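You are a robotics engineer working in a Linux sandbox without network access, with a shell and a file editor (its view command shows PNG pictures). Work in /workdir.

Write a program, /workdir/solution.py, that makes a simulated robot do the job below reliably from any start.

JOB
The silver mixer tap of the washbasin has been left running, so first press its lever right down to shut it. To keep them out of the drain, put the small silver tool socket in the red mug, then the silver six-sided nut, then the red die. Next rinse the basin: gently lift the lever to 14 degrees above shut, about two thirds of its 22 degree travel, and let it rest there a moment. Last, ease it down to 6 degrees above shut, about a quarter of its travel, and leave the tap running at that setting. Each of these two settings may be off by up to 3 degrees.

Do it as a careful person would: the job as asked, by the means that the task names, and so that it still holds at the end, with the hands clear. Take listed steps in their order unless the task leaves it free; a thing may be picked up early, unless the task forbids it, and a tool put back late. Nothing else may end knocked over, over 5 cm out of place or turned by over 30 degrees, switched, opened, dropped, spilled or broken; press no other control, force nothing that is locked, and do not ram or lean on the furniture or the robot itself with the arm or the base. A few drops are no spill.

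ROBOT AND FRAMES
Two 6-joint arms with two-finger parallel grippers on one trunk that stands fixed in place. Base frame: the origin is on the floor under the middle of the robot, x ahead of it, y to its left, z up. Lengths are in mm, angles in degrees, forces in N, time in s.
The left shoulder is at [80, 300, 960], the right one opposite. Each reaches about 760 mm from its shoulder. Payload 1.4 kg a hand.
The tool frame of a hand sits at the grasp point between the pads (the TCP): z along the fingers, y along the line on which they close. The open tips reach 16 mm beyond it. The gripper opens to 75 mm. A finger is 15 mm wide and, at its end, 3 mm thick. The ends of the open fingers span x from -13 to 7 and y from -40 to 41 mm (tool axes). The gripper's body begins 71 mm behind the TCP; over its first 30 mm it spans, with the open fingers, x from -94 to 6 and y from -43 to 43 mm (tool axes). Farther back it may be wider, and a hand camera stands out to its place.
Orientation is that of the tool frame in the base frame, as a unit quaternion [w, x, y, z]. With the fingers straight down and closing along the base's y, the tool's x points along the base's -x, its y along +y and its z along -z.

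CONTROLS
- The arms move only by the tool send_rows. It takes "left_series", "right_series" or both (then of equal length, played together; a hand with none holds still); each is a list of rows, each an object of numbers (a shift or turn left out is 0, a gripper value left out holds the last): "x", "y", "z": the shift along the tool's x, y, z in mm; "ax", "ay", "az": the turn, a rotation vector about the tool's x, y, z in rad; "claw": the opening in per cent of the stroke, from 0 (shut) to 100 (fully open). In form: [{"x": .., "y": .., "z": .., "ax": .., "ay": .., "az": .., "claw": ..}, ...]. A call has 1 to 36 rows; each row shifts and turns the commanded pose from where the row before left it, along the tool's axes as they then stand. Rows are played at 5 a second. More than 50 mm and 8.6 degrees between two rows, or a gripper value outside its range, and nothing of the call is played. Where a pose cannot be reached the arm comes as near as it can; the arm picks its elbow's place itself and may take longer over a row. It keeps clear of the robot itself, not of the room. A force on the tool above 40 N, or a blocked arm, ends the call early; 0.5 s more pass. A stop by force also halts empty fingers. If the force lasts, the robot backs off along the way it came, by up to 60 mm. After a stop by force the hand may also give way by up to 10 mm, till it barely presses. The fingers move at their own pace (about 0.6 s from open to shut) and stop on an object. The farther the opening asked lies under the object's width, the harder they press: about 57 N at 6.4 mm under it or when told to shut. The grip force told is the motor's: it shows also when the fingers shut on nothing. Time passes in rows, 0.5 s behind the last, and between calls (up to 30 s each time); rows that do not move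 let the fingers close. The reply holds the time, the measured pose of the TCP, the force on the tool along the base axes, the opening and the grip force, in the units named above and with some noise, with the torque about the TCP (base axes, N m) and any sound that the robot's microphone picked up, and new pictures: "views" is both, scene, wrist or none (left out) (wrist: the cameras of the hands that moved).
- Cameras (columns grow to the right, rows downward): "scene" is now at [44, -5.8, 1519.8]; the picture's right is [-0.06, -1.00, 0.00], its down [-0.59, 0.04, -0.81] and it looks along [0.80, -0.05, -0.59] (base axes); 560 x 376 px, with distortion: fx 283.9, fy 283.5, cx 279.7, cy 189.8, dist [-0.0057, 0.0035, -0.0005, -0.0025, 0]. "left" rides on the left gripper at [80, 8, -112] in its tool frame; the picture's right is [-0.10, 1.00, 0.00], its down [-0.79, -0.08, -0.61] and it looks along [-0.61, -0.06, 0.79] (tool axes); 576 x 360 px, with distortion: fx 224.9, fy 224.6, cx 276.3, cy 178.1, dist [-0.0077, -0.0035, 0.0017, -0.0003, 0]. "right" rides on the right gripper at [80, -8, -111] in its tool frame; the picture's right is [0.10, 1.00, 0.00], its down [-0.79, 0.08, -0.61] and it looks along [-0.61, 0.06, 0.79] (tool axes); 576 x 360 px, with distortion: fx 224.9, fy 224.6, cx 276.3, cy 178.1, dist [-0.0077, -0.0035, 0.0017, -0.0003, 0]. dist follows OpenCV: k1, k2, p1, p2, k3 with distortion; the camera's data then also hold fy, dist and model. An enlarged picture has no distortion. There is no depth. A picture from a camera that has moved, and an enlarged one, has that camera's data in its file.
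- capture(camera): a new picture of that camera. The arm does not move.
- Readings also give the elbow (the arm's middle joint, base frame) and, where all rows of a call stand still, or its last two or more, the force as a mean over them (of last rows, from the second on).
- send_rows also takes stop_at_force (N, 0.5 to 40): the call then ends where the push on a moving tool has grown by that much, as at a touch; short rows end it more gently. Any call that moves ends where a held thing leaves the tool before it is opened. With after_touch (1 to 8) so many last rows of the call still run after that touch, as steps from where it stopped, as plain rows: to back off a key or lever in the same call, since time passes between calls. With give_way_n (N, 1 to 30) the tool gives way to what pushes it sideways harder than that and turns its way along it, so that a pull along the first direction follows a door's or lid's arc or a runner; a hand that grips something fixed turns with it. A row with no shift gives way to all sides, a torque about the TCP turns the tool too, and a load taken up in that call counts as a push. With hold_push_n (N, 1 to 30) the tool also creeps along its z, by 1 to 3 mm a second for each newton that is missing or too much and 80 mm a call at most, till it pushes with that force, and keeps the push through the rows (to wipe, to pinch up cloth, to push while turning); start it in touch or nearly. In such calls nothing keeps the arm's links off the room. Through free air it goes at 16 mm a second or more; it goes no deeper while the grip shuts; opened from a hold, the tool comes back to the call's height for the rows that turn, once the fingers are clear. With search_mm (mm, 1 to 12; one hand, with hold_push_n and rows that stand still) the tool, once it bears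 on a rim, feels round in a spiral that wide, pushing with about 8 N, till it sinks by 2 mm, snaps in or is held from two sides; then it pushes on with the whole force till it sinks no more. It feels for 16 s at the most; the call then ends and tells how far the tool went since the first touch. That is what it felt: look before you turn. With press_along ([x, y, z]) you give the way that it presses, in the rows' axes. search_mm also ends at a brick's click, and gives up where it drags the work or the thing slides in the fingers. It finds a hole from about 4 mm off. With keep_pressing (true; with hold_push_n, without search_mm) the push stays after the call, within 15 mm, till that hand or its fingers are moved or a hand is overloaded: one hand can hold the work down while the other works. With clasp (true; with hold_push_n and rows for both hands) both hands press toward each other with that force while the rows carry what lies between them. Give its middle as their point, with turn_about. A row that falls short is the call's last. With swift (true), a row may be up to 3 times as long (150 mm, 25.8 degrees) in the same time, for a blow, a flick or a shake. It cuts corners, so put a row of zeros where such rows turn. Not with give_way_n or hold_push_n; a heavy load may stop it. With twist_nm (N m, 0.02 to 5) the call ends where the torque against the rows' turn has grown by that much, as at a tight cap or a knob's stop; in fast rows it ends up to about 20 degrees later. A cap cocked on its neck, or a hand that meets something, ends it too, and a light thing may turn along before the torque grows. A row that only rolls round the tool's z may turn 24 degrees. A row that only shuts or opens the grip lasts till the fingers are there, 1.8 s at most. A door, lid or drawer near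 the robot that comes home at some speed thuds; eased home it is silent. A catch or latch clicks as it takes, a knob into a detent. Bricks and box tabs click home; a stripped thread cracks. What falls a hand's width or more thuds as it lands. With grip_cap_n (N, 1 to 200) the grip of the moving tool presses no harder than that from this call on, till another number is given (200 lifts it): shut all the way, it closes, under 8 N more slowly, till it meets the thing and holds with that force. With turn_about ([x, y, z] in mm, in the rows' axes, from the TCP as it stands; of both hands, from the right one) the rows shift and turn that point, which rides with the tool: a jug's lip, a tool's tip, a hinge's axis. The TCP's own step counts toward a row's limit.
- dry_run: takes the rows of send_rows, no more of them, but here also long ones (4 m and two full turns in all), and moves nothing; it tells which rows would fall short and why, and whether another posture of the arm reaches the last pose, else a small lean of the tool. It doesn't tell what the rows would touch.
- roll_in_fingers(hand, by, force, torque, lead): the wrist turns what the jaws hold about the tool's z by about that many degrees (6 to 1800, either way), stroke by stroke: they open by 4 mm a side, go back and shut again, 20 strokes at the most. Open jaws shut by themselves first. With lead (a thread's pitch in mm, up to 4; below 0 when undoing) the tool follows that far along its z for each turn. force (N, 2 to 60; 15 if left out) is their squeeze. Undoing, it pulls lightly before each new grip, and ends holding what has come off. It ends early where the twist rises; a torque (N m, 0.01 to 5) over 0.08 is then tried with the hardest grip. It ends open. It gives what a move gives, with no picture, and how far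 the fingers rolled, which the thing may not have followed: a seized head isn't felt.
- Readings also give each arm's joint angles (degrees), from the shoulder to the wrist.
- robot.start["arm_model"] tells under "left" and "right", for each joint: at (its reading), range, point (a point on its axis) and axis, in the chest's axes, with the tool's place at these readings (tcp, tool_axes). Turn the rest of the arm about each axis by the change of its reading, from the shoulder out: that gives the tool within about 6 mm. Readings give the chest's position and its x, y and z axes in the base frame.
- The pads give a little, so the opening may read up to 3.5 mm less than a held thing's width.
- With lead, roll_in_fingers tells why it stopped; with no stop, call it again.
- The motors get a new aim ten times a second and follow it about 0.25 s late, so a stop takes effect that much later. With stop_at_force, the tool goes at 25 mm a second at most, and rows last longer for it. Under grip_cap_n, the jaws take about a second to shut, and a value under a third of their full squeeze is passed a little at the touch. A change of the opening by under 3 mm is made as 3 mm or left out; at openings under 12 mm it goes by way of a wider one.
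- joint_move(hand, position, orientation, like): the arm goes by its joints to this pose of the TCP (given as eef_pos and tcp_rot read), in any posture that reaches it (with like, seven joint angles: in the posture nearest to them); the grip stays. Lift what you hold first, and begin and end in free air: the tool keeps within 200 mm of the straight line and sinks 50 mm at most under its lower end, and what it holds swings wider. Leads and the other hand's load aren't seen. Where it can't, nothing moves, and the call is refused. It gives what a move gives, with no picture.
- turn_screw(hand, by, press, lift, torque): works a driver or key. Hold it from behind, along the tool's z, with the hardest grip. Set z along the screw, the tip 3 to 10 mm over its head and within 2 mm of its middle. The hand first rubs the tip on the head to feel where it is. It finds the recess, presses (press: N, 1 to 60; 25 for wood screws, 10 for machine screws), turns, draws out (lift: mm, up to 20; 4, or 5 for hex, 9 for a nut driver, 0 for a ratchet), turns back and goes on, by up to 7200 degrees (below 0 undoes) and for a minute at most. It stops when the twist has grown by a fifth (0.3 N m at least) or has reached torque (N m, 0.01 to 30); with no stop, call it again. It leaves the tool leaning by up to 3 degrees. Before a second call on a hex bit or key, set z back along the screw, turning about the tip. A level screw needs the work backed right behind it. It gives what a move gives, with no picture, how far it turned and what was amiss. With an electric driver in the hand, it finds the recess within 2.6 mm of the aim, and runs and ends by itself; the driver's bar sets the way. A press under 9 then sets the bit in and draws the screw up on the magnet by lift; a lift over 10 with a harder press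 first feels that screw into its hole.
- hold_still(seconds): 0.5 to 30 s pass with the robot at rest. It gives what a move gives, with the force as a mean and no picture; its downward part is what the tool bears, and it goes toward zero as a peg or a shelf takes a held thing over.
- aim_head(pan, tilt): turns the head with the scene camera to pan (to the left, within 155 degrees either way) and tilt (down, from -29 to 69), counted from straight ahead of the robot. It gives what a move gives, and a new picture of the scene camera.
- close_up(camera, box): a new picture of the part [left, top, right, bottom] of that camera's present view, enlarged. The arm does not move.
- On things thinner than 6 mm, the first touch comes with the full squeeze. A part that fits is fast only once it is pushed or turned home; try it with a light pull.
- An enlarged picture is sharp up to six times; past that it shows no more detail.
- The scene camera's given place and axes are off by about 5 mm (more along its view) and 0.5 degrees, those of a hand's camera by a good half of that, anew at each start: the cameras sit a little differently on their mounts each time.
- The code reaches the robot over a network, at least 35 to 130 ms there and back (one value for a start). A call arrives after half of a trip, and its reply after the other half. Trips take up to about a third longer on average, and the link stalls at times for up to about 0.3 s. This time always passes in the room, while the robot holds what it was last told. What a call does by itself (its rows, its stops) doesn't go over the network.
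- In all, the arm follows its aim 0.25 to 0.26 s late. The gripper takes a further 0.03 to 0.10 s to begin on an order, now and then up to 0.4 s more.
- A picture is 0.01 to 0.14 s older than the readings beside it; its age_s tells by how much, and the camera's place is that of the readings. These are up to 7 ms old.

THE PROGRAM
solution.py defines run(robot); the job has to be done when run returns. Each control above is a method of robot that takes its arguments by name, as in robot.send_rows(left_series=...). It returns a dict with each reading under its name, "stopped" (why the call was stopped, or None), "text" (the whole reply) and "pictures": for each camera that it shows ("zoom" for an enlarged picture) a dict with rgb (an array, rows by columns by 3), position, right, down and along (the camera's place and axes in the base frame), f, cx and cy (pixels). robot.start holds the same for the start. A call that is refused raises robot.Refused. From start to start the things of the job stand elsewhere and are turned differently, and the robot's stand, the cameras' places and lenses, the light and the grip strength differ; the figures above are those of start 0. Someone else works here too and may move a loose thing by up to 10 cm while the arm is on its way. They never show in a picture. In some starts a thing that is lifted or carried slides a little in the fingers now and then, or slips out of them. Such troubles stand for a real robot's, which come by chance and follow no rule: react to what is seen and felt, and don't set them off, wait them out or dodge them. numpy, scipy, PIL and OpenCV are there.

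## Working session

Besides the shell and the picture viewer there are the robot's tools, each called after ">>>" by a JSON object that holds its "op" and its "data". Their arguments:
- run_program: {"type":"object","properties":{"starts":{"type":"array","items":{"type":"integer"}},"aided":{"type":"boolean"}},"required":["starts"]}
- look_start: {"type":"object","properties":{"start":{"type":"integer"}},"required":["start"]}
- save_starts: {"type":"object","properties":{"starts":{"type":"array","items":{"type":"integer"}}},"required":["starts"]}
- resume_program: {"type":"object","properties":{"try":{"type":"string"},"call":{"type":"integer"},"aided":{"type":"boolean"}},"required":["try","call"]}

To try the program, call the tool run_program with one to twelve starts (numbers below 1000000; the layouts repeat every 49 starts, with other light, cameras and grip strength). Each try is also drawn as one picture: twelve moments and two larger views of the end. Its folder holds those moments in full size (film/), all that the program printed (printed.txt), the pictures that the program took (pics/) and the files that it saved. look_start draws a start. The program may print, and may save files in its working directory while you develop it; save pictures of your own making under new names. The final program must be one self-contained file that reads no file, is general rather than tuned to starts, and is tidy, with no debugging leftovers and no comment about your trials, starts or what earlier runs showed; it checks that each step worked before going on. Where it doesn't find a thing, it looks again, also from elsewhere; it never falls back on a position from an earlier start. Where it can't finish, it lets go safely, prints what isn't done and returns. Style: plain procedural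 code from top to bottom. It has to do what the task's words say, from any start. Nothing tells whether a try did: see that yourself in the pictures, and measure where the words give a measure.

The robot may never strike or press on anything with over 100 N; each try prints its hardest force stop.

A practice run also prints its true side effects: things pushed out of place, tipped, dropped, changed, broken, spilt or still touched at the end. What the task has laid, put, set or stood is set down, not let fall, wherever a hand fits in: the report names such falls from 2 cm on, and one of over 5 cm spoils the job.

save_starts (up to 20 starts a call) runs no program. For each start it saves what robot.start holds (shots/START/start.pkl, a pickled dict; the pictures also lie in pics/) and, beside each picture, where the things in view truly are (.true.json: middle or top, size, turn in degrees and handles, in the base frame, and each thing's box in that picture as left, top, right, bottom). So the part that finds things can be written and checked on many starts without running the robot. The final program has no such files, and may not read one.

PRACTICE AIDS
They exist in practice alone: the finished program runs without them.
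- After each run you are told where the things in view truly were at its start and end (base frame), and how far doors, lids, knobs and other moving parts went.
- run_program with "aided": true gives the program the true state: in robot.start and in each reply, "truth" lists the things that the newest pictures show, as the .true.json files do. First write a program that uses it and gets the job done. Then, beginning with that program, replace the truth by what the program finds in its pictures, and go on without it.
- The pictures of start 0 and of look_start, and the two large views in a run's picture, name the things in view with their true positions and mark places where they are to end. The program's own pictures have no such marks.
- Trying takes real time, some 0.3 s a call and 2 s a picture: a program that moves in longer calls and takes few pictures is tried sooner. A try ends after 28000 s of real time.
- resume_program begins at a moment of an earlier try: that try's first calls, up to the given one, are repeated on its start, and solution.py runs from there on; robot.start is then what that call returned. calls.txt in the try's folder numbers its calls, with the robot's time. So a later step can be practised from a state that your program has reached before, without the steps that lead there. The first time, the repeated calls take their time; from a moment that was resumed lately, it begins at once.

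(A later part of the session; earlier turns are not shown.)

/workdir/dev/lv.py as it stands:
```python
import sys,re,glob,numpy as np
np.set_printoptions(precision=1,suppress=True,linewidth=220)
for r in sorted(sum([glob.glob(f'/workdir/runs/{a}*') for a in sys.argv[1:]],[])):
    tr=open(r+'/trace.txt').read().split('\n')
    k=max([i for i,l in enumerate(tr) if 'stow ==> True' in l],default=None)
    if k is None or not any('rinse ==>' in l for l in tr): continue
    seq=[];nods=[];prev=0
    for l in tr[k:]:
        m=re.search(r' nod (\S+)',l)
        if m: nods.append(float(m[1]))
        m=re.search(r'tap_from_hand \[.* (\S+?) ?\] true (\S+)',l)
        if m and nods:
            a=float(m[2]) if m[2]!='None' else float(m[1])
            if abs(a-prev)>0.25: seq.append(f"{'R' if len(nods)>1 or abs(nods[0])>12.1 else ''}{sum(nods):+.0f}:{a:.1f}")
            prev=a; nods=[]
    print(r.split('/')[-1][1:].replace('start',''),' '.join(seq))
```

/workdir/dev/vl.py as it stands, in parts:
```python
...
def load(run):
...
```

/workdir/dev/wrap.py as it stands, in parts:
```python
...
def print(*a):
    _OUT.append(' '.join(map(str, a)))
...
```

>>> {"op": "run_program", "data": {"starts": [118,120,122,124,125,126,104,106,107,111,113,116], "aided": true}}

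```text
start 118: the program ran to its end; ended at 214 s after 197 calls; force stops 0; side effects: none; picture: runs/024_start118/film.png
truly, at the start (base frame, mm): tap lever middle [851.0, -119.0, 1001.0], turned to 20.0 degrees (shut 0.0, open 22.0); socket middle [490.0, -12.0, 863.0], turned -23.0 degrees; mug middle [522.0, 224.0, 898.0], turned 93.0 degrees; nut middle [499.0, 89.0, 854.0], turned -87.0 degrees; dice middle [488.0, 138.0, 858.0], turned -131.0 degrees; guest towel middle [528.0, -600.0, 1114.0], its own corners [[456.0, -614.0, 987.0], [615.0, -612.0, 993.0], [595.0, -585.0, 991.0], [436.0, -594.0, 1000.0]], 7% lying open; right vanity unit door middle [516.0, -333.0, 461.0], turned to 0.0 degrees (shut 0.0, open 108.0); toothbrush middle [838.0, 224.0, 948.0], turned 121.0 degrees
truly, at the end (base frame, mm): tap lever middle [848.0, -119.0, 998.0], turned to 7.0 degrees (shut 0.0, open 22.0); socket middle [516.0, 199.0, 864.0], turned 154.0 degrees; mug middle [522.0, 224.0, 898.0], turned 93.0 degrees; nut middle [529.0, 187.0, 864.0], turned 83.0 degrees; dice middle [536.0, 220.0, 864.0], turned 82.0 degrees; guest towel middle [528.0, -600.0, 1114.0], its own corners [[456.0, -614.0, 987.0], [615.0, -612.0, 993.0], [595.0, -585.0, 991.0], [436.0, -594.0, 1000.0]], 7% lying open
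truly, parts that move: tap lever turns from 0 (shut) to 22 (open) degrees: 20 at the start, -0 to 20 on the way, 7 at the end; right vanity unit door turns from 0 (shut) to 108 (open) degrees: 0 at the start, 0 to 0 on the way, 0 at the end; soap dispenser pump slides from 0 (shut) to 13 (open) mm: -0 at the start, -0 to -0 on the way, -0 at the end; left vanity unit door turns from 0 (shut) to 108 (open) degrees: 0 at the start, 0 to 0 on the way, 0 at the end
#125 !! None ['heard: thud']
The job is done.

start 120: the program ran to its end; ended at 215 s after 195 calls; force stops 0; side effects: none; picture: runs/024_start120/film.png
truly, at the start (base frame, mm): tap lever middle [814.0, -296.0, 1001.0], turned to 20.0 degrees (shut 0.0, open 22.0); socket middle [486.0, -75.0, 863.0], turned -171.0 degrees; mug middle [543.0, 94.0, 898.0], turned 84.0 degrees; nut middle [478.0, -122.0, 854.0], turned -122.0 degrees; dice middle [482.0, -39.0, 858.0], turned -105.0 degrees; plug middle [820.0, -398.0, 863.0], turned -96.0 degrees
truly, at the end (base frame, mm): tap lever middle [810.0, -296.0, 997.0], turned to 6.1 degrees (shut 0.0, open 22.0); mug middle [543.0, 94.0, 898.0], turned 84.0 degrees; dice middle [558.0, 64.0, 864.0], turned -160.0 degrees; guest towel middle [419.0, -720.0, 1114.0], its own corners [[345.0, -723.0, 987.0], [503.0, -746.0, 993.0], [487.0, -716.0, 991.0], [329.0, -700.0, 1000.0]], 7% lying open
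truly, parts that move: tap lever turns from 0 (shut) to 22 (open) degrees: 20 at the start, -0 to 20 on the way, 6.1 at the end; soap dispenser pump slides from 0 (shut) to 13 (open) mm: -0 at the start, -0 to -0 on the way, -0 at the end; left vanity unit door turns from 0 (shut) to 108 (open) degrees: 0 at the start, 0 to 0 on the way, 0 at the end
The job is done.

start 122: the program ran to its end; ended at 257 s after 227 calls; force stops 0; side effects: none; picture: runs/024_start122/film.png
truly, at the start (base frame, mm): tap lever middle [850.0, -259.0, 1001.0], turned to 20.0 degrees (shut 0.0, open 22.0); socket middle [514.0, -22.0, 863.0], turned -163.0 degrees; mug middle [557.0, 115.0, 898.0], turned 87.0 degrees; nut middle [515.0, -94.0, 854.0], turned 152.0 degrees; dice middle [522.0, 23.0, 858.0], turned -93.0 degrees
truly, at the end (base frame, mm): tap lever middle [847.0, -259.0, 998.0], turned to 6.8 degrees (shut 0.0, open 22.0); socket middle [559.0, 76.0, 864.0], turned 113.0 degrees; mug middle [557.0, 115.0, 898.0], turned 87.0 degrees; nut middle [538.0, 98.0, 860.0], turned -129.0 degrees; dice middle [570.0, 103.0, 864.0], turned 14.0 degrees; guest towel middle [480.0, -705.0, 1114.0], its own corners [[407.0, -712.0, 987.0], [565.0, -726.0, 993.0], [547.0, -697.0, 991.0], [389.0, -690.0, 1000.0]], 7% lying open
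truly, parts that move: tap lever turns from 0 (shut) to 22 (open) degrees: 20 at the start, -0 to 20 on the way, 6.8 at the end; soap dispenser pump slides from 0 (shut) to 13 (open) mm: -0 at the start, -0 to -0 on the way, -0 at the end; left vanity unit door turns from 0 (shut) to 108 (open) degrees: 0 at the start, 0 to 0 on the way, 0 at the end
#63 !! stopped in row 5 (left hand): the held thing left the tool; the commanded pose is now the measured one []
#63 t79 put_in_mug ==> False [0.0s]
The job is done.

start 124: the program ran to its end; ended at 229 s after 202 calls; force stops 0; side effects: none; picture: runs/024_start124/film.png
truly, at the start (base frame, mm): tap lever middle [837.0, -256.0, 1001.0], turned to 20.0 degrees (shut 0.0, open 22.0); socket middle [482.0, -152.0, 863.0], turned -89.0 degrees; mug middle [532.0, 108.0, 898.0], turned 89.0 degrees; nut middle [494.0, -59.0, 854.0], turned -157.0 degrees; dice middle [492.0, 27.0, 858.0], turned 117.0 degrees
truly, at the end (base frame, mm): tap lever middle [834.0, -256.0, 998.0], turned to 6.6 degrees (shut 0.0, open 22.0); mug middle [531.0, 108.0, 898.0], turned 89.0 degrees; nut middle [542.0, 79.0, 860.0], turned -115.0 degrees; dice middle [546.0, 101.0, 864.0], turned 109.0 degrees; guest towel middle [482.0, -714.0, 1114.0], its own corners [[409.0, -723.0, 987.0], [568.0, -731.0, 993.0], [549.0, -703.0, 991.0], [391.0, -701.0, 1000.0]], 7% lying open
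truly, parts that move: tap lever turns from 0 (shut) to 22 (open) degrees: 20 at the start, -0 to 20 on the way, 6.6 at the end; soap dispenser pump slides from 0 (shut) to 13 (open) mm: -0 at the start, -0 to -0 on the way, -0 at the end; left vanity unit door turns from 0 (shut) to 108 (open) degrees: 0 at the start, 0 to 0 on the way, 0 at the end
The job is done.

start 125: the program ran to its end; ended at 207 s after 193 calls; force stops 0; side effects: none; picture: runs/024_start125/film.png
truly, at the start (base frame, mm): tap lever middle [832.0, -212.0, 1001.0], turned to 20.0 degrees (shut 0.0, open 22.0); socket middle [498.0, -35.0, 863.0], turned -110.0 degrees; mug middle [548.0, 168.0, 898.0], turned 86.0 degrees; nut middle [506.0, 7.0, 854.0], turned 174.0 degrees; dice middle [511.0, 77.0, 858.0], turned -94.0 degrees; right vanity unit door middle [473.0, -383.0, 461.0], turned to 0.0 degrees (shut 0.0, open 108.0); plug middle [841.0, -313.0, 863.0], turned -94.0 degrees
truly, at the end (base frame, mm): tap lever middle [829.0, -212.0, 998.0], turned to 7.3 degrees (shut 0.0, open 22.0); socket middle [536.0, 159.0, 869.0], turned 133.0 degrees; mug middle [548.0, 169.0, 898.0], turned 86.0 degrees; nut middle [558.0, 158.0, 864.0], turned -160.0 degrees; dice middle [534.0, 140.0, 864.0], turned 24.0 degrees; guest towel middle [452.0, -650.0, 1114.0], its own corners [[379.0, -654.0, 987.0], [537.0, -672.0, 993.0], [520.0, -643.0, 991.0], [361.0, -632.0, 1000.0]], 7% lying open
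truly, parts that move: tap lever turns from 0 (shut) to 22 (open) degrees: 20 at the start, -0 to 20 on the way, 7.3 at the end; right vanity unit door turns from 0 (shut) to 108 (open) degrees: 0 at the start, 0 to 0 on the way, 0 at the end; soap dispenser pump slides from 0 (shut) to 13 (open) mm: -0 at the start, -0 to -0 on the way, -0 at the end; left vanity unit door turns from 0 (shut) to 108 (open) degrees: 0 at the start, 0 to 0 on the way, 0 at the end
The job is done.

start 126: the program ran to its end; ended at 310 s after 262 calls; force stops 0; side effects: socket on the floor; picture: runs/024_start126/film.png
truly, at the start (base frame, mm): tap lever middle [843.0, -333.0, 1001.0], turned to 20.0 degrees (shut 0.0, open 22.0); socket middle [506.0, -148.0, 863.0], turned 166.0 degrees; mug middle [567.0, 55.0, 898.0], turned 84.0 degrees; nut middle [525.0, -76.0, 854.0], turned -96.0 degrees; dice middle [529.0, -36.0, 858.0], turned -96.0 degrees
truly, at the end (base frame, mm): tap lever middle [839.0, -332.0, 997.0], turned to 6.1 degrees (shut 0.0, open 22.0); mug middle [567.0, 55.0, 898.0], turned 84.0 degrees; nut middle [583.0, 50.0, 860.0], turned -151.0 degrees; dice middle [580.0, 47.0, 872.0], turned -146.0 degrees; guest towel middle [453.0, -761.0, 1114.0], its own corners [[380.0, -764.0, 987.0], [537.0, -785.0, 993.0], [521.0, -756.0, 991.0], [363.0, -741.0, 1000.0]], 7% lying open
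truly, parts that move: tap lever turns from 0 (shut) to 22 (open) degrees: 20 at the start, -0 to 20 on the way, 6.1 at the end; soap dispenser pump slides from 0 (shut) to 13 (open) mm: -0 at the start, -0 to -0 on the way, -0 at the end; left vanity unit door turns from 0 (shut) to 108 (open) degrees: 0 at the start, 0 to 0 on the way, 0 at the end
#58 !! stopped in row 7 (right hand): the held thing left the tool; the commanded pose is now the measured one ['heard: thud, thud']
#58 t76 put_in_mug ==> False [0.0s]
#87 t127 stow ==> False [6.3s]
Not done: put the socket in the mug

start 104: the program ran to its end; ended at 209 s after 198 calls; force stops 0; side effects: none; picture: runs/024_start104/film.png
truly, at the start (base frame, mm): tap lever middle [830.0, -138.0, 1001.0], turned to 20.0 degrees (shut 0.0, open 22.0); socket middle [467.0, 60.0, 863.0], turned 114.0 degrees; mug middle [508.0, 211.0, 898.0], turned 92.0 degrees; nut middle [470.0, 111.0, 854.0], turned 142.0 degrees; dice middle [479.0, -7.0, 858.0], turned 102.0 degrees; guest towel middle [497.0, -612.0, 1114.0], its own corners [[425.0, -625.0, 987.0], [584.0, -626.0, 993.0], [563.0, -599.0, 991.0], [405.0, -604.0, 1000.0]], 7% lying open; right vanity unit door middle [490.0, -345.0, 461.0], turned to 0.0 degrees (shut 0.0, open 108.0); toothbrush middle [824.0, 205.0, 948.0], turned 120.0 degrees
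truly, at the end (base frame, mm): tap lever middle [827.0, -138.0, 998.0], turned to 6.6 degrees (shut 0.0, open 22.0); socket middle [491.0, 187.0, 864.0], turned 85.0 degrees; mug middle [508.0, 211.0, 898.0], turned 92.0 degrees; nut middle [517.0, 181.0, 860.0], turned 40.0 degrees; dice middle [526.0, 206.0, 864.0], turned 53.0 degrees; guest towel middle [497.0, -612.0, 1114.0], its own corners [[425.0, -625.0, 987.0], [584.0, -626.0, 993.0], [563.0, -599.0, 991.0], [405.0, -604.0, 1000.0]], 7% lying open
truly, parts that move: tap lever turns from 0 (shut) to 22 (open) degrees: 20 at the start, -0 to 20 on the way, 6.6 at the end; right vanity unit door turns from 0 (shut) to 108 (open) degrees: 0 at the start, 0 to 0 on the way, 0 at the end; soap dispenser pump slides from 0 (shut) to 13 (open) mm: -0 at the start, -0 to -0 on the way, -0 at the end; left vanity unit door turns from 0 (shut) to 108 (open) degrees: 0 at the start, 0 to 0 on the way, 0 at the end
The job is done.

start 106: the program ran to its end; ended at 217 s after 197 calls; force stops 0; side effects: none; picture: runs/024_start106/film.png
truly, at the start (base frame, mm): tap lever middle [817.0, -205.0, 1001.0], turned to 20.0 degrees (shut 0.0, open 22.0); socket middle [460.0, -57.0, 863.0], turned 136.0 degrees; mug middle [498.0, 147.0, 898.0], turned 91.0 degrees; nut middle [471.0, 12.0, 854.0], turned -89.0 degrees; dice middle [462.0, 64.0, 858.0], turned -123.0 degrees; plug middle [836.0, -304.0, 863.0], turned -89.0 degrees; right vanity unit door middle [476.0, -409.0, 461.0], turned to 0.0 degrees (shut 0.0, open 108.0); guest towel middle [482.0, -677.0, 1114.0], its own corners [[409.0, -689.0, 987.0], [568.0, -691.0, 993.0], [548.0, -664.0, 991.0], [390.0, -668.0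, 1000.0]], 7% lying open; toothbrush middle [814.0, 138.0, 948.0], turned 120.0 degrees
truly, at the end (base frame, mm): tap lever middle [814.0, -205.0, 998.0], turned to 6.6 degrees (shut 0.0, open 22.0); mug middle [497.0, 147.0, 898.0], turned 91.0 degrees; nut middle [513.0, 148.0, 860.0], turned 29.0 degrees; dice middle [490.0, 144.0, 864.0], turned -100.0 degrees; guest towel middle [482.0, -677.0, 1114.0], its own corners [[409.0, -689.0, 987.0], [568.0, -691.0, 993.0], [548.0, -664.0, 991.0], [390.0, -668.0, 1000.0]], 7% lying open
truly, parts that move: tap lever turns from 0 (shut) to 22 (open) degrees: 20 at the start, -0 to 20 on the way, 6.6 at the end; right vanity unit door turns from 0 (shut) to 108 (open) degrees: 0 at the start, 0 to 0 on the way, 0 at the end; soap dispenser pump slides from 0 (shut) to 13 (open) mm: -0 at the start, -0 to -0 on the way, -0 at the end; left vanity unit door turns from 0 (shut) to 108 (open) degrees: 0 at the start, 0 to 0 on the way, 0 at the end
The job is done.

start 107: the program ran to its end; ended at 249 s after 218 calls; force stops 0; side effects: none; picture: runs/024_start107/film.png
truly, at the start (base frame, mm): tap lever middle [861.0, -224.0, 1001.0], turned to 20.0 degrees (shut 0.0, open 22.0); socket middle [517.0, -51.0, 863.0], turned -67.0 degrees; mug middle [566.0, 148.0, 898.0], turned 87.0 degrees; nut middle [514.0, 18.0, 854.0], turned 71.0 degrees; dice middle [526.0, 62.0, 858.0], turned 30.0 degrees; guest towel middle [495.0, -672.0, 1114.0], its own corners [[422.0, -679.0, 987.0], [580.0, -692.0, 993.0], [562.0, -664.0, 991.0], [404.0, -657.0, 1000.0]], 7% lying open; right vanity unit door middle [508.0, -405.0, 461.0], turned to 0.0 degrees (shut 0.0, open 108.0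)
truly, at the end (base frame, mm): tap lever middle [858.0, -224.0, 997.0], turned to 5.9 degrees (shut 0.0, open 22.0); socket middle [561.0, 135.0, 869.0], turned 21.0 degrees; mug middle [565.0, 148.0, 898.0], turned 87.0 degrees; nut middle [581.0, 113.0, 860.0], turned 13.0 degrees; dice middle [581.0, 135.0, 864.0], turned 101.0 degrees; guest towel middle [495.0, -672.0, 1114.0], its own corners [[422.0, -679.0, 987.0], [580.0, -692.0, 993.0], [562.0, -664.0, 991.0], [404.0, -657.0, 1000.0]], 7% lying open
truly, parts that move: tap lever turns from 0 (shut) to 22 (open) degrees: 20 at the start, -0 to 20 on the way, 5.9 at the end; right vanity unit door turns from 0 (shut) to 108 (open) degrees: 0 at the start, 0 to 0 on the way, 0 at the end; soap dispenser pump slides from 0 (shut) to 13 (open) mm: -0 at the start, -0 to -0 on the way, -0 at the end; left vanity unit door turns from 0 (shut) to 108 (open) degrees: 0 at the start, 0 to 0 on the way, 0 at the end
#49 t63 hover_over ==> False [0.1s]
#84 t103 hover_over ==> False [0.2s]
#122 t144 hover_over ==> False [0.2s]
The job is done.

start 111: the program ran to its end; ended at 296 s after 286 calls; force stops 0; side effects: none; picture: runs/024_start111/film.png
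truly, at the start (base frame, mm): tap lever middle [822.0, -153.0, 1001.0], turned to 20.0 degrees (shut 0.0, open 22.0); socket middle [492.0, 23.0, 863.0], turned 119.0 degrees; mug middle [542.0, 231.0, 898.0], turned 85.0 degrees; nut middle [486.0, 108.0, 854.0], turned -174.0 degrees; dice middle [504.0, 150.0, 858.0], turned 36.0 degrees; guest towel middle [437.0, -586.0, 1114.0], its own corners [[364.0, -590.0, 987.0], [522.0, -609.0, 993.0], [505.0, -580.0, 991.0], [347.0, -568.0, 1000.0]], 7% lying open; right vanity unit door middle [461.0, -319.0, 461.0], turned to 0.0 degrees (shut 0.0, open 108.0); plug middle [830.0, -254.0, 863.0], turned -95.0 degrees; soap dispenser middle [809.0, -463.0, 918.0], turned -115.0 degrees
truly, at the end (base frame, mm): tap lever middle [819.0, -153.0, 998.0], turned to 7.3 degrees (shut 0.0, open 22.0); socket middle [536.0, 209.0, 864.0], turned 56.0 degrees; mug middle [541.0, 231.0, 898.0], turned 85.0 degrees; nut middle [532.0, 233.0, 864.0], turned -129.0 degrees; guest towel middle [437.0, -586.0, 1114.0], its own corners [[364.0, -590.0, 987.0], [522.0, -609.0, 993.0], [505.0, -580.0, 991.0], [347.0, -568.0, 1000.0]], 7% lying open
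truly, parts that move: tap lever turns from 0 (shut) to 22 (open) degrees: 20 at the start, -0 to 20 on the way, 7.3 at the end; right vanity unit door turns from 0 (shut) to 108 (open) degrees: 0 at the start, 0 to 0 on the way, 0 at the end; soap dispenser pump slides from 0 (shut) to 13 (open) mm: -0 at the start, -0 to -0 on the way, -0 at the end; left vanity unit door turns from 0 (shut) to 108 (open) degrees: 0 at the start, 0 to 0 on the way, 0 at the end
The job is done.

start 113: the program ran to its end; ended at 224 s after 204 calls; force stops 0; side effects: none; picture: runs/024_start113/film.png
truly, at the start (base frame, mm): tap lever middle [835.0, -168.0, 1001.0], turned to 20.0 degrees (shut 0.0, open 22.0); socket middle [473.0, -125.0, 863.0], turned 33.0 degrees; mug middle [503.0, 172.0, 898.0], turned 93.0 degrees; nut middle [475.0, -40.0, 854.0], turned 146.0 degrees; dice middle [481.0, 89.0, 858.0], turned 175.0 degrees; guest towel middle [515.0, -652.0, 1114.0], its own corners [[443.0, -666.0, 987.0], [602.0, -663.0, 993.0], [581.0, -636.0, 991.0], [423.0, -646.0, 1000.0]], 7% lying open; toothbrush middle [820.0, 174.0, 948.0], turned 122.0 degrees; right vanity unit door middle [501.0, -384.0, 461.0], turned to 0.0 degrees (shut 0.0, open 108.0)
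truly, at the end (base frame, mm): tap lever middle [831.0, -169.0, 998.0], turned to 6.5 degrees (shut 0.0, open 22.0); mug middle [503.0, 172.0, 898.0], turned 93.0 degrees; nut middle [505.0, 155.0, 860.0], turned 158.0 degrees; dice middle [526.0, 158.0, 864.0], turned -162.0 degrees; guest towel middle [515.0, -652.0, 1114.0], its own corners [[443.0, -666.0, 987.0], [602.0, -663.0, 993.0], [581.0, -636.0, 991.0], [423.0, -646.0, 1000.0]], 7% lying open
truly, parts that move: tap lever turns from 0 (shut) to 22 (open) degrees: 20 at the start, -0 to 20 on the way, 6.5 at the end; right vanity unit door turns from 0 (shut) to 108 (open) degrees: 0 at the start, 0 to 0 on the way, 0 at the end; soap dispenser pump slides from 0 (shut) to 13 (open) mm: -0 at the start, -0 to -0 on the way, -0 at the end; left vanity unit door turns from 0 (shut) to 108 (open) degrees: 0 at the start, 0 to 0 on the way, 0 at the end
The job is done.

start 116: the program ran to its end; ended at 226 s after 197 calls; force stops 0; side effects: none; picture: runs/024_start116/film.png
truly, at the start (base frame, mm): tap lever middle [854.0, -193.0, 1001.0], turned to 20.0 degrees (shut 0.0, open 22.0); socket middle [502.0, -33.0, 863.0], turned 30.0 degrees; mug middle [557.0, 178.0, 898.0], turned 88.0 degrees; nut middle [507.0, 44.0, 854.0], turned 105.0 degrees; dice middle [523.0, 86.0, 858.0], turned -92.0 degrees; guest towel middle [489.0, -643.0, 1114.0], its own corners [[416.0, -650.0, 987.0], [575.0, -662.0, 993.0], [556.0, -634.0, 991.0], [398.0, -629.0, 1000.0]], 7% lying open; right vanity unit door middle [501.0, -376.0, 461.0], turned to 0.0 degrees (shut 0.0, open 108.0)
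truly, at the end (base frame, mm): tap lever middle [850.0, -193.0, 998.0], turned to 6.3 degrees (shut 0.0, open 22.0); socket middle [545.0, 166.0, 864.0], turned 126.0 degrees; mug middle [556.0, 178.0, 898.0], turned 87.0 degrees; nut middle [562.0, 153.0, 860.0], turned -80.0 degrees; dice middle [579.0, 159.0, 864.0], turned -86.0 degrees; guest towel middle [489.0, -643.0, 1114.0], its own corners [[416.0, -650.0, 987.0], [575.0, -662.0, 993.0], [556.0, -634.0, 991.0], [398.0, -629.0, 1000.0]], 7% lying open
truly, parts that move: tap lever turns from 0 (shut) to 22 (open) degrees: 20 at the start, -0 to 20 on the way, 6.3 at the end; right vanity unit door turns from 0 (shut) to 108 (open) degrees: 0 at the start, 0 to 0 on the way, 0 at the end; soap dispenser pump slides from 0 (shut) to 13 (open) mm: -0 at the start, -0 to -0 on the way, -0 at the end; left vanity unit door turns from 0 (shut) to 108 (open) degrees: 0 at the start, 0 to 0 on the way, 0 at the end
The job is done.
```

```bash
cd /workdir; python dev/sum.py 024; python dev/lv.py 024; cat dev/tr.sh; dev/tr.sh 024_start126 42 66 sightings 175
```

```text
024_start104 angle err [-0.6,2.0] hold [14.0] end 6.6 min tap score 0.44 calls 199 The job is done.
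   G/rel [-2.8 1.2 6.1] [ 3. -2.4 14. ] [ 0.6 -0.4 9.2]
   moved ['#57 socket [-2. -5.  0.]', '#87 nut [1. 5. 0.]']
024_start106 angle err [-0.3,0.9] hold [12.7] end 6.6 min tap score 0.49 calls 198 The job is done.
   G/rel [0.2 2.4 6.7] [ 0.6 1.9 13.2] [ 0.7 -2.6 8.5]
   moved ['#63 mug [-1.  0.  0.]', '#84 nut [-3. -6.  0.]', '#118 dice [-7.  6.  0.]']
024_start107 angle err [-0.5,0.3] hold [13.4] end 5.9 min tap score 0.46 calls 219 The job is done.
   G/rel [ 2.8 -1. 6. ] [ 4.7 2. 13.3] [2.3 2.5 8.5]
   moved ['#71 mug [-1.  0.  0.]', '#100 nut [ 0. -4.  1.]']
024_start111 angle err [-1.1,2.1] hold [14.7] end 7.3 min tap score 0.45 calls 287 The job is done.
   G/rel [-0.1 -1.1 6.7] [ 3.6 1.1 13.4] [-0.1 -1.4 11.4]
   moved ['#66 mug [-1.  0.  0.]', '#87 nut [ 3. -5.  0.]']
024_start113 angle err [-0.5,0.9] hold [13.2] end 6.5 min tap score 0.43 calls 205 The job is done.
   G/rel [-3.6 2.5 6.4] [-2.1 0.5 13.5] [ 0. -1.7 12.4]
   moved ['#90 nut [-4. -6.  0.]']
024_start116 angle err [-0.7,0.9] hold [14.2] end 6.3 min tap score 0.48 calls 198 The job is done.
   G/rel [0.8 0.4 5.3] [ 3.7 2.2 11.1] [ 1.7 -1.8 10.4]
   moved ['#66 mug [-1.  0.  0.]', '#98 socket [-2.  5.  0.]']
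024_start118 angle err [-0.3,2.9] hold [14.5] end 7.0 min tap score 0.45 calls 198 The job is done.
   G/rel [-4.3 0.2 6.3] [ 3.9 3.2 11.9] [-0.3 3.6 13. ]
   moved ['#56 socket [-3. -5.  1.]', '#86 nut [-5. -5.  0.]']
024_start120 angle err [-0.7,1.1] hold [13.7] end 6.1 min tap score 0.47 calls 196 The job is done.
   G/rel [-3.9 -0.3 11.3] [ 0.9 2.3 13.5] [-2.7 -0.6 9.6]
   moved ['#86 nut [-6. -7.  0.]']
024_start122 angle err [-1.0,0.6] hold [14.2] end 6.8 min tap score 0.48 calls 228 The job is done.
   G/rel [ 3.6 -0.7 4.7] [ 0.2 -0.7 6. ] [ 2.7 -0.8 14.4] [ 3.1 -2. 14.2]
   moved ['#63 socket [ 1. -6.  0.]', '#116 nut [-2. -4.  0.]']
024_start124 angle err [-0.7,1.1] hold [14.1] end 6.6 min tap score 0.45 calls 203 The job is done.
   G/rel [-1.1 -0.9 5.4] [-1.1 1.7 13.8] [1.9 0.8 8.4]
   moved ['#71 mug [-1.  0.  0.]']
024_start125 angle err [-0.5,0.7] hold [13.3] end 7.3 min tap score 0.47 calls 194 The job is done.
   G/rel [-0.7 -0.7 6.5] [ 1.6 0.7 12.9] [ 0.1 0.4 11.6]
   moved ['#63 mug [0. 1. 0.]']
024_start126 angle err [-0.5,0.6] hold [14.6] end 6.1 min tap score 0.47 calls 263 Not done: put the socket in the mug
   G/rel [-2.8 1.5 5.6] [ 1.9 -0.8 13.7] [ 1.3 -2.8 8.5]
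   moved ['#58 socket [-352. -136. -855.]', '#128 dice [-6.  1.  0.]']
24_104 +12:1.9 +12:6.3 +6:9.3 +2:11.3 +1:14.0 -6:13.3 -5:11.9 -3:9.7 -1:9.1 -1:8.3 -1:6.6
24_106 +12:1.2 +12:5.8 +6:12.6 -5:11.2 -3:9.3 -1:8.2 -1:7.2 -1:6.6
24_107 +12:0.6 +12:5.2 +7:10.5 +1:13.2 -6:12.4 -4:10.8 -2:10.0 -1:8.6 -1:7.5 -1:6.0
24_111 +12:1.5 +12:6.2 +6:11.6 +1:16.7 -1:16.0 -1:14.7 -6:12.3 -4:10.1 -1:9.1 -1:8.5 -1:7.5
24_113 +12:1.6 +12:4.7 +8:9.6 +2:12.5 R-36:13.2 -5:11.9 -4:11.4 -3:10.9 -2:9.4 -1:8.7 -1:8.1 -1:6.6
24_116 +12:0.8 +12:6.1 +6:10.6 +1:12.7 +1:13.4 R-35:14.2 -7:13.1 -6:11.8 -3:10.7 -2:10.3 -2:8.1 -1:6.4
24_118 +12:1.4 +12:5.0 +7:11.3 +1:12.1 +1:14.4 -7:12.2 -4:10.6 -2:9.7 -1:9.1 -1:8.0 -1:7.1
24_120 +12:2.5 +11:8.7 +3:10.1 +1:12.6 +1:13.6 -6:13.1 -5:12.4 -4:10.4 -2:9.6 -1:7.9 -1:7.2 R+31:6.1
24_122 +12:1.4 +12:2.1 +12:14.1 -6:12.0 -4:11.2 -2:9.8 -1:7.8 -1:6.9
24_124 +12:1.8 +11:6.3 +6:11.8 +1:12.4 +1:14.0 -6:11.4 -3:10.0 -1:8.6 -1:7.0 R+29:6.6
24_125 +12:1.0 +12:6.3 +6:10.9 +1:11.9 +1:13.1 -5:10.5 -2:10.0 -1:9.2 -1:8.0 -1:7.4
24_126 +12:1.3 +12:7.3 +5:10.9 +1:12.2 +1:12.6 +1:15.9 -1:15.0 -1:14.7 -8:13.4 -6:11.7 -4:9.4 -1:8.9 -1:8.5 -1:6.2
#!/bin/sh
# tr.sh run from to
sed -e 's/\[[0-9.]*s\]//' -e 's/  */ /g' /workdir/runs/$1/trace.txt | awk -F'[# ]' -v a=$2 -v b=$3 '$2>=a && $2<=b' | grep -v -E "${4:-sightings}" | cut -c1-${5:-170}
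#42 t55 go right [ 735.8 -321.4 1007.9] err [ 1.1 0.3 -1.9] lean 0 q4 80 F [11.7, -0.9, -0.9] 
#43 t55 angle_by_gap fit -0.5 gap -0.5 true -0.0 
#43 t55 tap_from_hand [-1.4 2.9 -6.8 1.1 1.4 1.2 -0. ] true -0.0 off [-3.2 15.9 51.9] F [11.7, -0.9, -0.9] s0.59 
#44 t58 go right [ 655.9 -316.5 1007.9] err [ 1.2 0.1 -1.5] lean 0 q4 107 F [5.3, 0.5, -0.3] 
#45 t61 go right [ 335. -392.3 1010. ] err [-0.5 -1.4 -0.6] lean 1 q4 143 F [0.4, 0.8, -1.4] 
#46 t61 tap_from_head [ 867.4 -339.3 985.4 0.1 0. 173.3 0.9] true [857.0, -334.0, 985.0] -0.0 s0.50 
#46 t61 shut_tap ==> True 
#47 t61 survey mug 0.70 [330, -335, 94]/0/0 e54 | socket 0.64 [370, -146, 13]/0/0 e12 | nut 0.69 [359, -220, 4]/-2/0 e12 | die 0.81 [359, -260, 8]/-0/0 e12 
#47 t61 plan_grasp socket right swing 0 tilt 25 lean 0 gap 33 
#48 t65 go right [ 464.6 -168.5 990. ] err [-0. 1.5 -3.2] lean 0 q4 78 F [-4.9, -2.1, -3.4] 
#49 t65 thing_from_hand socket [-11.9 -0. -3.5 -0. 0.7 0. 0. ] in tool [ 14.3 1.8 133.7] w 34.4 s0.65 
#50 t66 go right [ 502.1 -152.5 990. ] err [-0. -0.1 -4. ] lean 0 q4 63 F [-5.3, -2.3, -2.5] 
#51 t68 go right [ 502.1 -152.5 928.7] err [ 0.5 -0.3 -3.1] lean 0 q4 79 F [4.2, 2.0, 0.3] 
#52 t68 thing_from_hand socket [-10.8 3. -2.1 1.1 0.6 0.1 0. ] in tool [22.8 2.9 60.8] w 34.4 s0.61 
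#53 t69 go right [ 503. -149.5 897.3] err [ 0.9 -0.4 -3.1] lean 0 q4 84 F [-0.5, -0.3, 2.6] 
#54 t69 thing_from_hand socket [-10.9 3.8 -2.1 -0.7 0.3 0.1 0. ] in tool [11.3 1.4 31.5] w 34.4 s0.65 
#55 t71 go right [ 503. -148.7 867.1] err [-0.6 -1.5 -2.4] lean 1 q4 88 F [0.1, 0.0, 2.1] 
#56 t71 thing_from_hand socket [-10.5 4.2 -2.2 -1. 0.6 0. 0. ] in tool [-2.8 1.5 5.6] w 34.4 s0.66 
#57 t73 grip right 0 -> 15.3 60.2 N at [ 503.1 -150.7 864.7] 
#57 t73 pick_up ==> True 
#58 !! stopped in row 7 (right hand): the held thing left the tool; the commanded pose is now the measured one ['heard: thud, thud']
#58 t76 go right [ 503.1 -150.7 927.4] err [ 1.6 -0.6 -0.9] lean 0 q4 78 F [-0.5, -0.4, 0.3] 
#58 t76 put_in_mug ==> False 
#59 t77 grip right 34 -> 34.0 0.1 N at [ 504.7 -151.3 926.6] 
#60 t79 go right [ 504.7 -151.3 990. ] err [-1.1 0. -3.8] lean 0 q4 62 F [-3.8, -0.9, -3.0] 
#61 t81 go right [ 334.7 -393.1 1010. ] err [0.3 0.5 2.6] lean 1 q4 143 F [1.8, 0.9, 2.2] 
```

```bash
cd /workdir && dev/tr.sh 024_start122 48 95 sightings 175; dev/tr.sh 024_start118 116 128 sightings 175
```

```text
#48 t64 go left [451.6 -3.3 990. ] err [-3.3 -0.4 -2.7] lean 0 q4 57 F [-4.8, 5.6, -3.6] 
#49 t64 thing_from_hand socket [ -4.5 12.2 -10.6 1.3 2.4 0. 0. ] in tool [ 14.1 11.9 147.4] w 34.0 s0.64 
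#50 t65 go left [506.7 -6. 990. ] err [ 0.6 0.8 -0.9] lean 1 q4 28 F [3.0, -2.5, 2.5] 
#51 t67 go left [506.7 -6. 921.5] err [-0.1 0.5 -1.8] lean 0 q4 55 F [5.5, -4.1, 0.9] 
#52 t67 thing_from_hand socket [-1.6 6.7 -6.5 1.3 3.5 0. 0. ] in tool [24.2 -5. 58.9] w 34.0 s0.67 
#53 t68 go left [509.6 -11.5 892.5] err [-0.8 -0.6 -1.2] lean 0 q4 58 F [0.9, 0.4, 1.6] 
#54 t68 thing_from_hand socket [ 3.9 4.5 -9. 1.2 2.8 -0. 0. ] in tool [ 9.7 -0. 37.5] w 34.0 s0.69 
#55 t69 go left [515.1 -13.7 890. ] err [-1.3 0.9 -2.7] lean 1 q4 54 F [-6.8, 4.9, -1.2] 
#56 t69 thing_from_hand socket [ 6.9 5.7 -8.8 1.1 2.7 -0.1 0. ] in tool [ 9.4 1.2 32.7] w 34.0 s0.70 
#57 t71 go left [518.1 -12.5 860.2] err [-1.5 -0.8 0.3] lean 0 q4 60 F [-0.3, -1.8, 4.2] 
#58 t71 thing_from_hand socket [11.9 4.1 -9.6 0.6 2.7 -0.1 0. ] in tool [-5.3 0.8 11.2] w 34.0 s0.66 
#59 t73 go left [516.6 -13.3 878.5] err [-0.9 -0.5 -2.1] lean 0 q4 56 F [1.0, 0.2, -2.7] 
#60 t75 go left [527. -14.5 859.4] err [-1.4 0. 1.4] lean 0 q4 54 F [-6.5, 3.7, 0.5] 
#61 t75 thing_from_hand socket [ 9.9 4.1 -8.1 0.5 3.1 -0.1 0. ] in tool [ 3.6 -0.7 4.7] w 34.0 s0.68 
#62 t78 grip left 0 -> 15.0 51.7 N at [525.8 -14.4 860.8] 
#62 t78 pick_up ==> True 
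#63 !! stopped in row 5 (left hand): the held thing left the tool; the commanded pose is now the measured one []
#63 t79 go left [525.8 -14.4 925.4] err [ 1.1 -1.6 -30.1] lean 0 q4 45 F [2.0, -1.8, 1.5] 
#63 t79 put_in_mug ==> False 
#64 t80 grip left 34 -> 34.0 0.1 N at [526.8 -16. 895.2] 
#65 t82 go left [526.8 -16. 942.6] err [-0.2 -0.6 -0.7] lean 1 q4 28 F [-1.2, 0.9, -1.1] 
#66 t83 go left [526.8 -16. 990. ] err [-0.3 0.1 1. ] lean 6 q4 28 F [-1.3, 1.5, -2.1] 
#67 t87 go left [ 346.4 346. 1010. ] err [-0.2 0.3 3.5] lean 1 q4 143 F [2.2, -1.7, 2.6] 
#68 t87 survey mug 0.73 [326, -340, 95]/0/0 e49 | socket 0.65 [362, -213, 13]/0/0 e3 | nut 0.60 [358, -147, 4]/1/-0 e3 | die 0.84 [357, -264, 8]/-4/0 e3 
#68 t87 plan_grasp socket left swing 14 tilt 30 lean 0 gap 13 
#69 t90 go left [454.9 -1.5 990. ] err [-1.8 -0.2 -1.3] lean 0 q4 59 F [-5.1, 4.4, -2.7] 
#70 t90 thing_from_hand socket [ -5.2 11.7 -11. 1.1 2.9 0. 0. ] in tool [ 17.7 9.6 147.3] w 34.0 s0.63 
#71 t92 go left [507. -12.4 990. ] err [1. 1.1 4.1] lean 2 q4 28 F [-2.1, 0.9, 0.6] 
#72 t93 go left [507. -12.4 957.5] err [ 0. 0.7 -2.4] lean 0 q4 43 F [7.1, -4.6, 1.3] 
#73 t94 go left [507. -12.4 920.9] err [ 0.3 0.6 -2. ] lean 0 q4 54 F [6.0, -4.2, 1.3] 
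#74 t94 thing_from_hand socket [-1.1 6.4 -7. 0.9 3.7 -0.1 0. ] in tool [23.3 -3.8 59.2] w 34.0 s0.69 
#75 t96 go left [511. -17.6 892. ] err [ 0.3 1.1 -0.1] lean 0 q4 57 F [-0.6, 0.1, 1.2] 
#76 t96 thing_from_hand socket [ 0.6 4.5 -7.5 1.3 3.8 -0.2 0. ] in tool [12.8 -2.3 34.6] w 34.0 s0.67 
#77 t98 go left [512.7 -19.6 861.5] err [ 0.7 0.8 -0.3] lean 0 q4 61 F [0.1, 1.7, 1.0] 
#78 t98 thing_from_hand socket [ 8.4 1. -9.4 0.4 2.7 -0.2 0. ] in tool [-6.5 -1.3 12.5] w 34.0 s0.61 
#79 t99 go left [513.4 -18.8 879.2] err [ 0.2 0.9 -2.3] lean 0 q4 57 F [0.5, -0.9, -1.4] 
#80 t101 go left [524.7 -25.5 859.7] err [ 2. -0.5 1.4] lean 1 q4 53 F [-5.4, 4.2, -0.6] 
#81 t101 thing_from_hand socket [ 7.2 4.1 -7.2 1. 3.4 -0.2 0. ] in tool [7.3 3. 1.8] w 34.0 s0.71 
#82 t103 go left [526.7 -26. 879.1] err [-0.2 0.5 -5. ] lean 0 q4 48 F [-3.9, 2.6, -0.6] 
#83 t104 go left [519.2 -18.8 861.8] err [ 1.5 -0.7 -0.8] lean 0 q4 59 F [6.7, -6.4, 0.8] 
#84 t104 thing_from_hand socket [ 7.5 4.2 -7.3 0.8 3. -0.2 0. ] in tool [ 0.2 -0.7 6. ] w 34.0 s0.70 
#85 t106 grip left 0 -> 16.3 51.4 N at [520.5 -19.6 860.8] 
#85 t106 pick_up ==> True 
#86 t108 go left [520.5 -19.6 925.4] err [-1. 1.3 -9.8] lean 1 q4 42 F [-2.6, 1.7, -2.3] 
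#87 t109 go left [520.5 -19.6 990. ] err [-1. 0.3 3.2] lean 4 q4 28 F [3.4, -3.1, 1.2] 
#88 t112 go left [558.7 99. 994.8] err [-1.8 2.2 -3.5] lean 1 q4 32 F [-0.7, -1.0, -1.5] 
#89 t112 thing_from_hand mug [-7.4 5.2 -2.7 -0. 2.5 0.1 0. ] in tool [30.4 0.6 39.3] w 16.0 s0.75 
#90 t113 go left [551.3 104.3 972.1] err [-0.7 0.3 -3.7] lean 1 q4 50 F [9.4, -4.5, 2.7] 
#91 t113 thing_from_hand mug [ 0.3 2.9 -7.7 0.6 3.5 0.2 0. ] in tool [ 8.7 0.7 31.1] w 16.0 s0.60 
#92 t115 go left [559. 101.9 930.9] err [-1.8 0.1 -2.6] lean 0 q4 58 F [0.4, 0.1, 1.4] 
#93 t115 thing_from_hand mug [ 3.6 2.1 -7.2 0.8 4. 0.3 0. ] in tool [-8.2 1. -6.1] w 16.0 s0.43 
#94 t116 grip left 25 -> 25.2 0.1 N at [558. 102.7 924.2] 
#94 t116 put_in_mug ==> True 
#95 t118 go left [558. 102.7 990. ] err [ 0.2 -0.5 -2.1] lean 0 q4 33 F [-8.2, 2.8, -4.1] 
#116 t130 grip right 0 -> 15.2 52.3 N at [483.9 132. 875. ] 
#116 t130 pick_up ==> True 
#117 t131 go right [483.9 132. 932.5] err [-0.9 0.4 -3.1] lean 0 q4 41 F [-1.9, -1.7, -0.7] 
#118 t133 go right [483.9 132. 990. ] err [ 0.4 -0.6 -3.2] lean 3 q4 28 F [-6.0, -5.9, -2.2] 
#119 t134 go right [513.4 204.7 994.6] err [-0.4 0.3 -7.4] lean 1 q4 32 F [1.9, 3.2, 1.3] 
#120 t134 thing_from_hand mug [16. 7.5 11.9 -0.7 -2.3 0.4 0. ] in tool [18.5 -7.5 28.8] w 15.2 s0.72 
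#121 t136 go right [529.4 212.2 986.5] err [-0.1 1. -1.5] lean 3 q4 28 F [0.4, 1.8, 0.9] 
#122 t136 thing_from_hand mug [15.5 2.4 12.5 -1. -2.6 0.4 0. ] in tool [27.5 -3.9 7.5] w 15.2 s0.78 
#123 t137 go right [528.9 207.1 961.1] err [0.4 0.3 6. ] lean 0 q4 32 F [-5.3, -5.5, -2.2] 
#124 t137 thing_from_hand mug [15.3 3.3 12.5 0.6 -2.6 0.4 0. ] in tool [9.3 0.9 4. ] w 15.0 s0.62 
#125 !! None ['heard: thud']
#125 t139 grip right 24 -> 24.0 0.0 N at [529.2 207.4 967.6] 
#125 t139 put_in_mug ==> True 
#126 t140 go right [529.2 207.4 990. ] err [0.2 0.1 8.3] lean 2 q4 28 F [6.6, 7.1, 1.4] 
#127 t145 go right [ 345.4 -351. 1010. ] err [-2. -2.5 4.5] lean 1 q4 143 F [1.9, 1.4, 2.3] 
```

```bash
cd /workdir && python - <<'E'
import pickle
for r,ks in (('126',(57,58,59)),('122',(62,63,64))):
    L=pickle.load(open(f'runs/024_start{r}/log.pkl','rb'))
    for k in ks:
        n,a,o=L[k]
        h='right' if r=='126' else 'left'
        print(r,k,n,len(list(a.values())[0]),o['time_s'],o[h+'_eef_pos'],o[h+'_gripper_width'],o[h+'_grasp_force'],o['stopped'],[ (t['centre'],t.get('size')) for t in o.get('truth',[]) if t['name']=='socket'])
E
grep -l "held thing left" runs/*/trace.txt runs/*/printed.txt; ls runs | wc -l; ls runs/024_start126 | grep -v dbg
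```

```text
126 57 send_rows 6 73.4 [503.1, -150.7, 864.7] 15.3 60.2 None [([507.0, -150.0, 863.0], [17.0, 17.0, 26.0])]
126 58 send_rows 7 75.8 [504.7, -151.3, 926.5] 0.0 41.8 stopped in row 7 (right hand): the held thing left the tool; the commanded pose is now the measured one [([155.0, -286.0, 8.0], [17.0, 17.0, 26.0])]
126 59 send_rows 3 77.2 [504.7, -151.3, 926.6] 34.0 0.1 None [([155.0, -286.0, 8.0], [17.0, 17.0, 26.0])]
122 62 send_rows 6 77.6 [525.8, -14.4, 860.8] 15.0 51.7 None [([514.0, -22.0, 863.0], [17.0, 17.0, 26.0])]
122 63 send_rows 6 79.1 [526.9, -16.0, 895.3] 0.0 38.9 stopped in row 5 (left hand): the held thing left the tool; the commanded pose is now the measured one [([515.0, -28.0, 863.0], [17.0, 17.0, 26.0])]
122 64 send_rows 3 80.5 [526.8, -16.0, 895.2] 34.0 0.1 None [([515.0, -28.0, 863.0], [17.0, 17.0, 26.0])]
runs/024_start122/trace.txt
runs/024_start126/trace.txt
runs/012_start0/printed.txt
runs/013_start10/printed.txt
runs/024_start122/printed.txt
runs/024_start126/printed.txt
107
calls.txt
film
film.png
log.pkl
pics
printed.txt
solution.py
trace.txt
```

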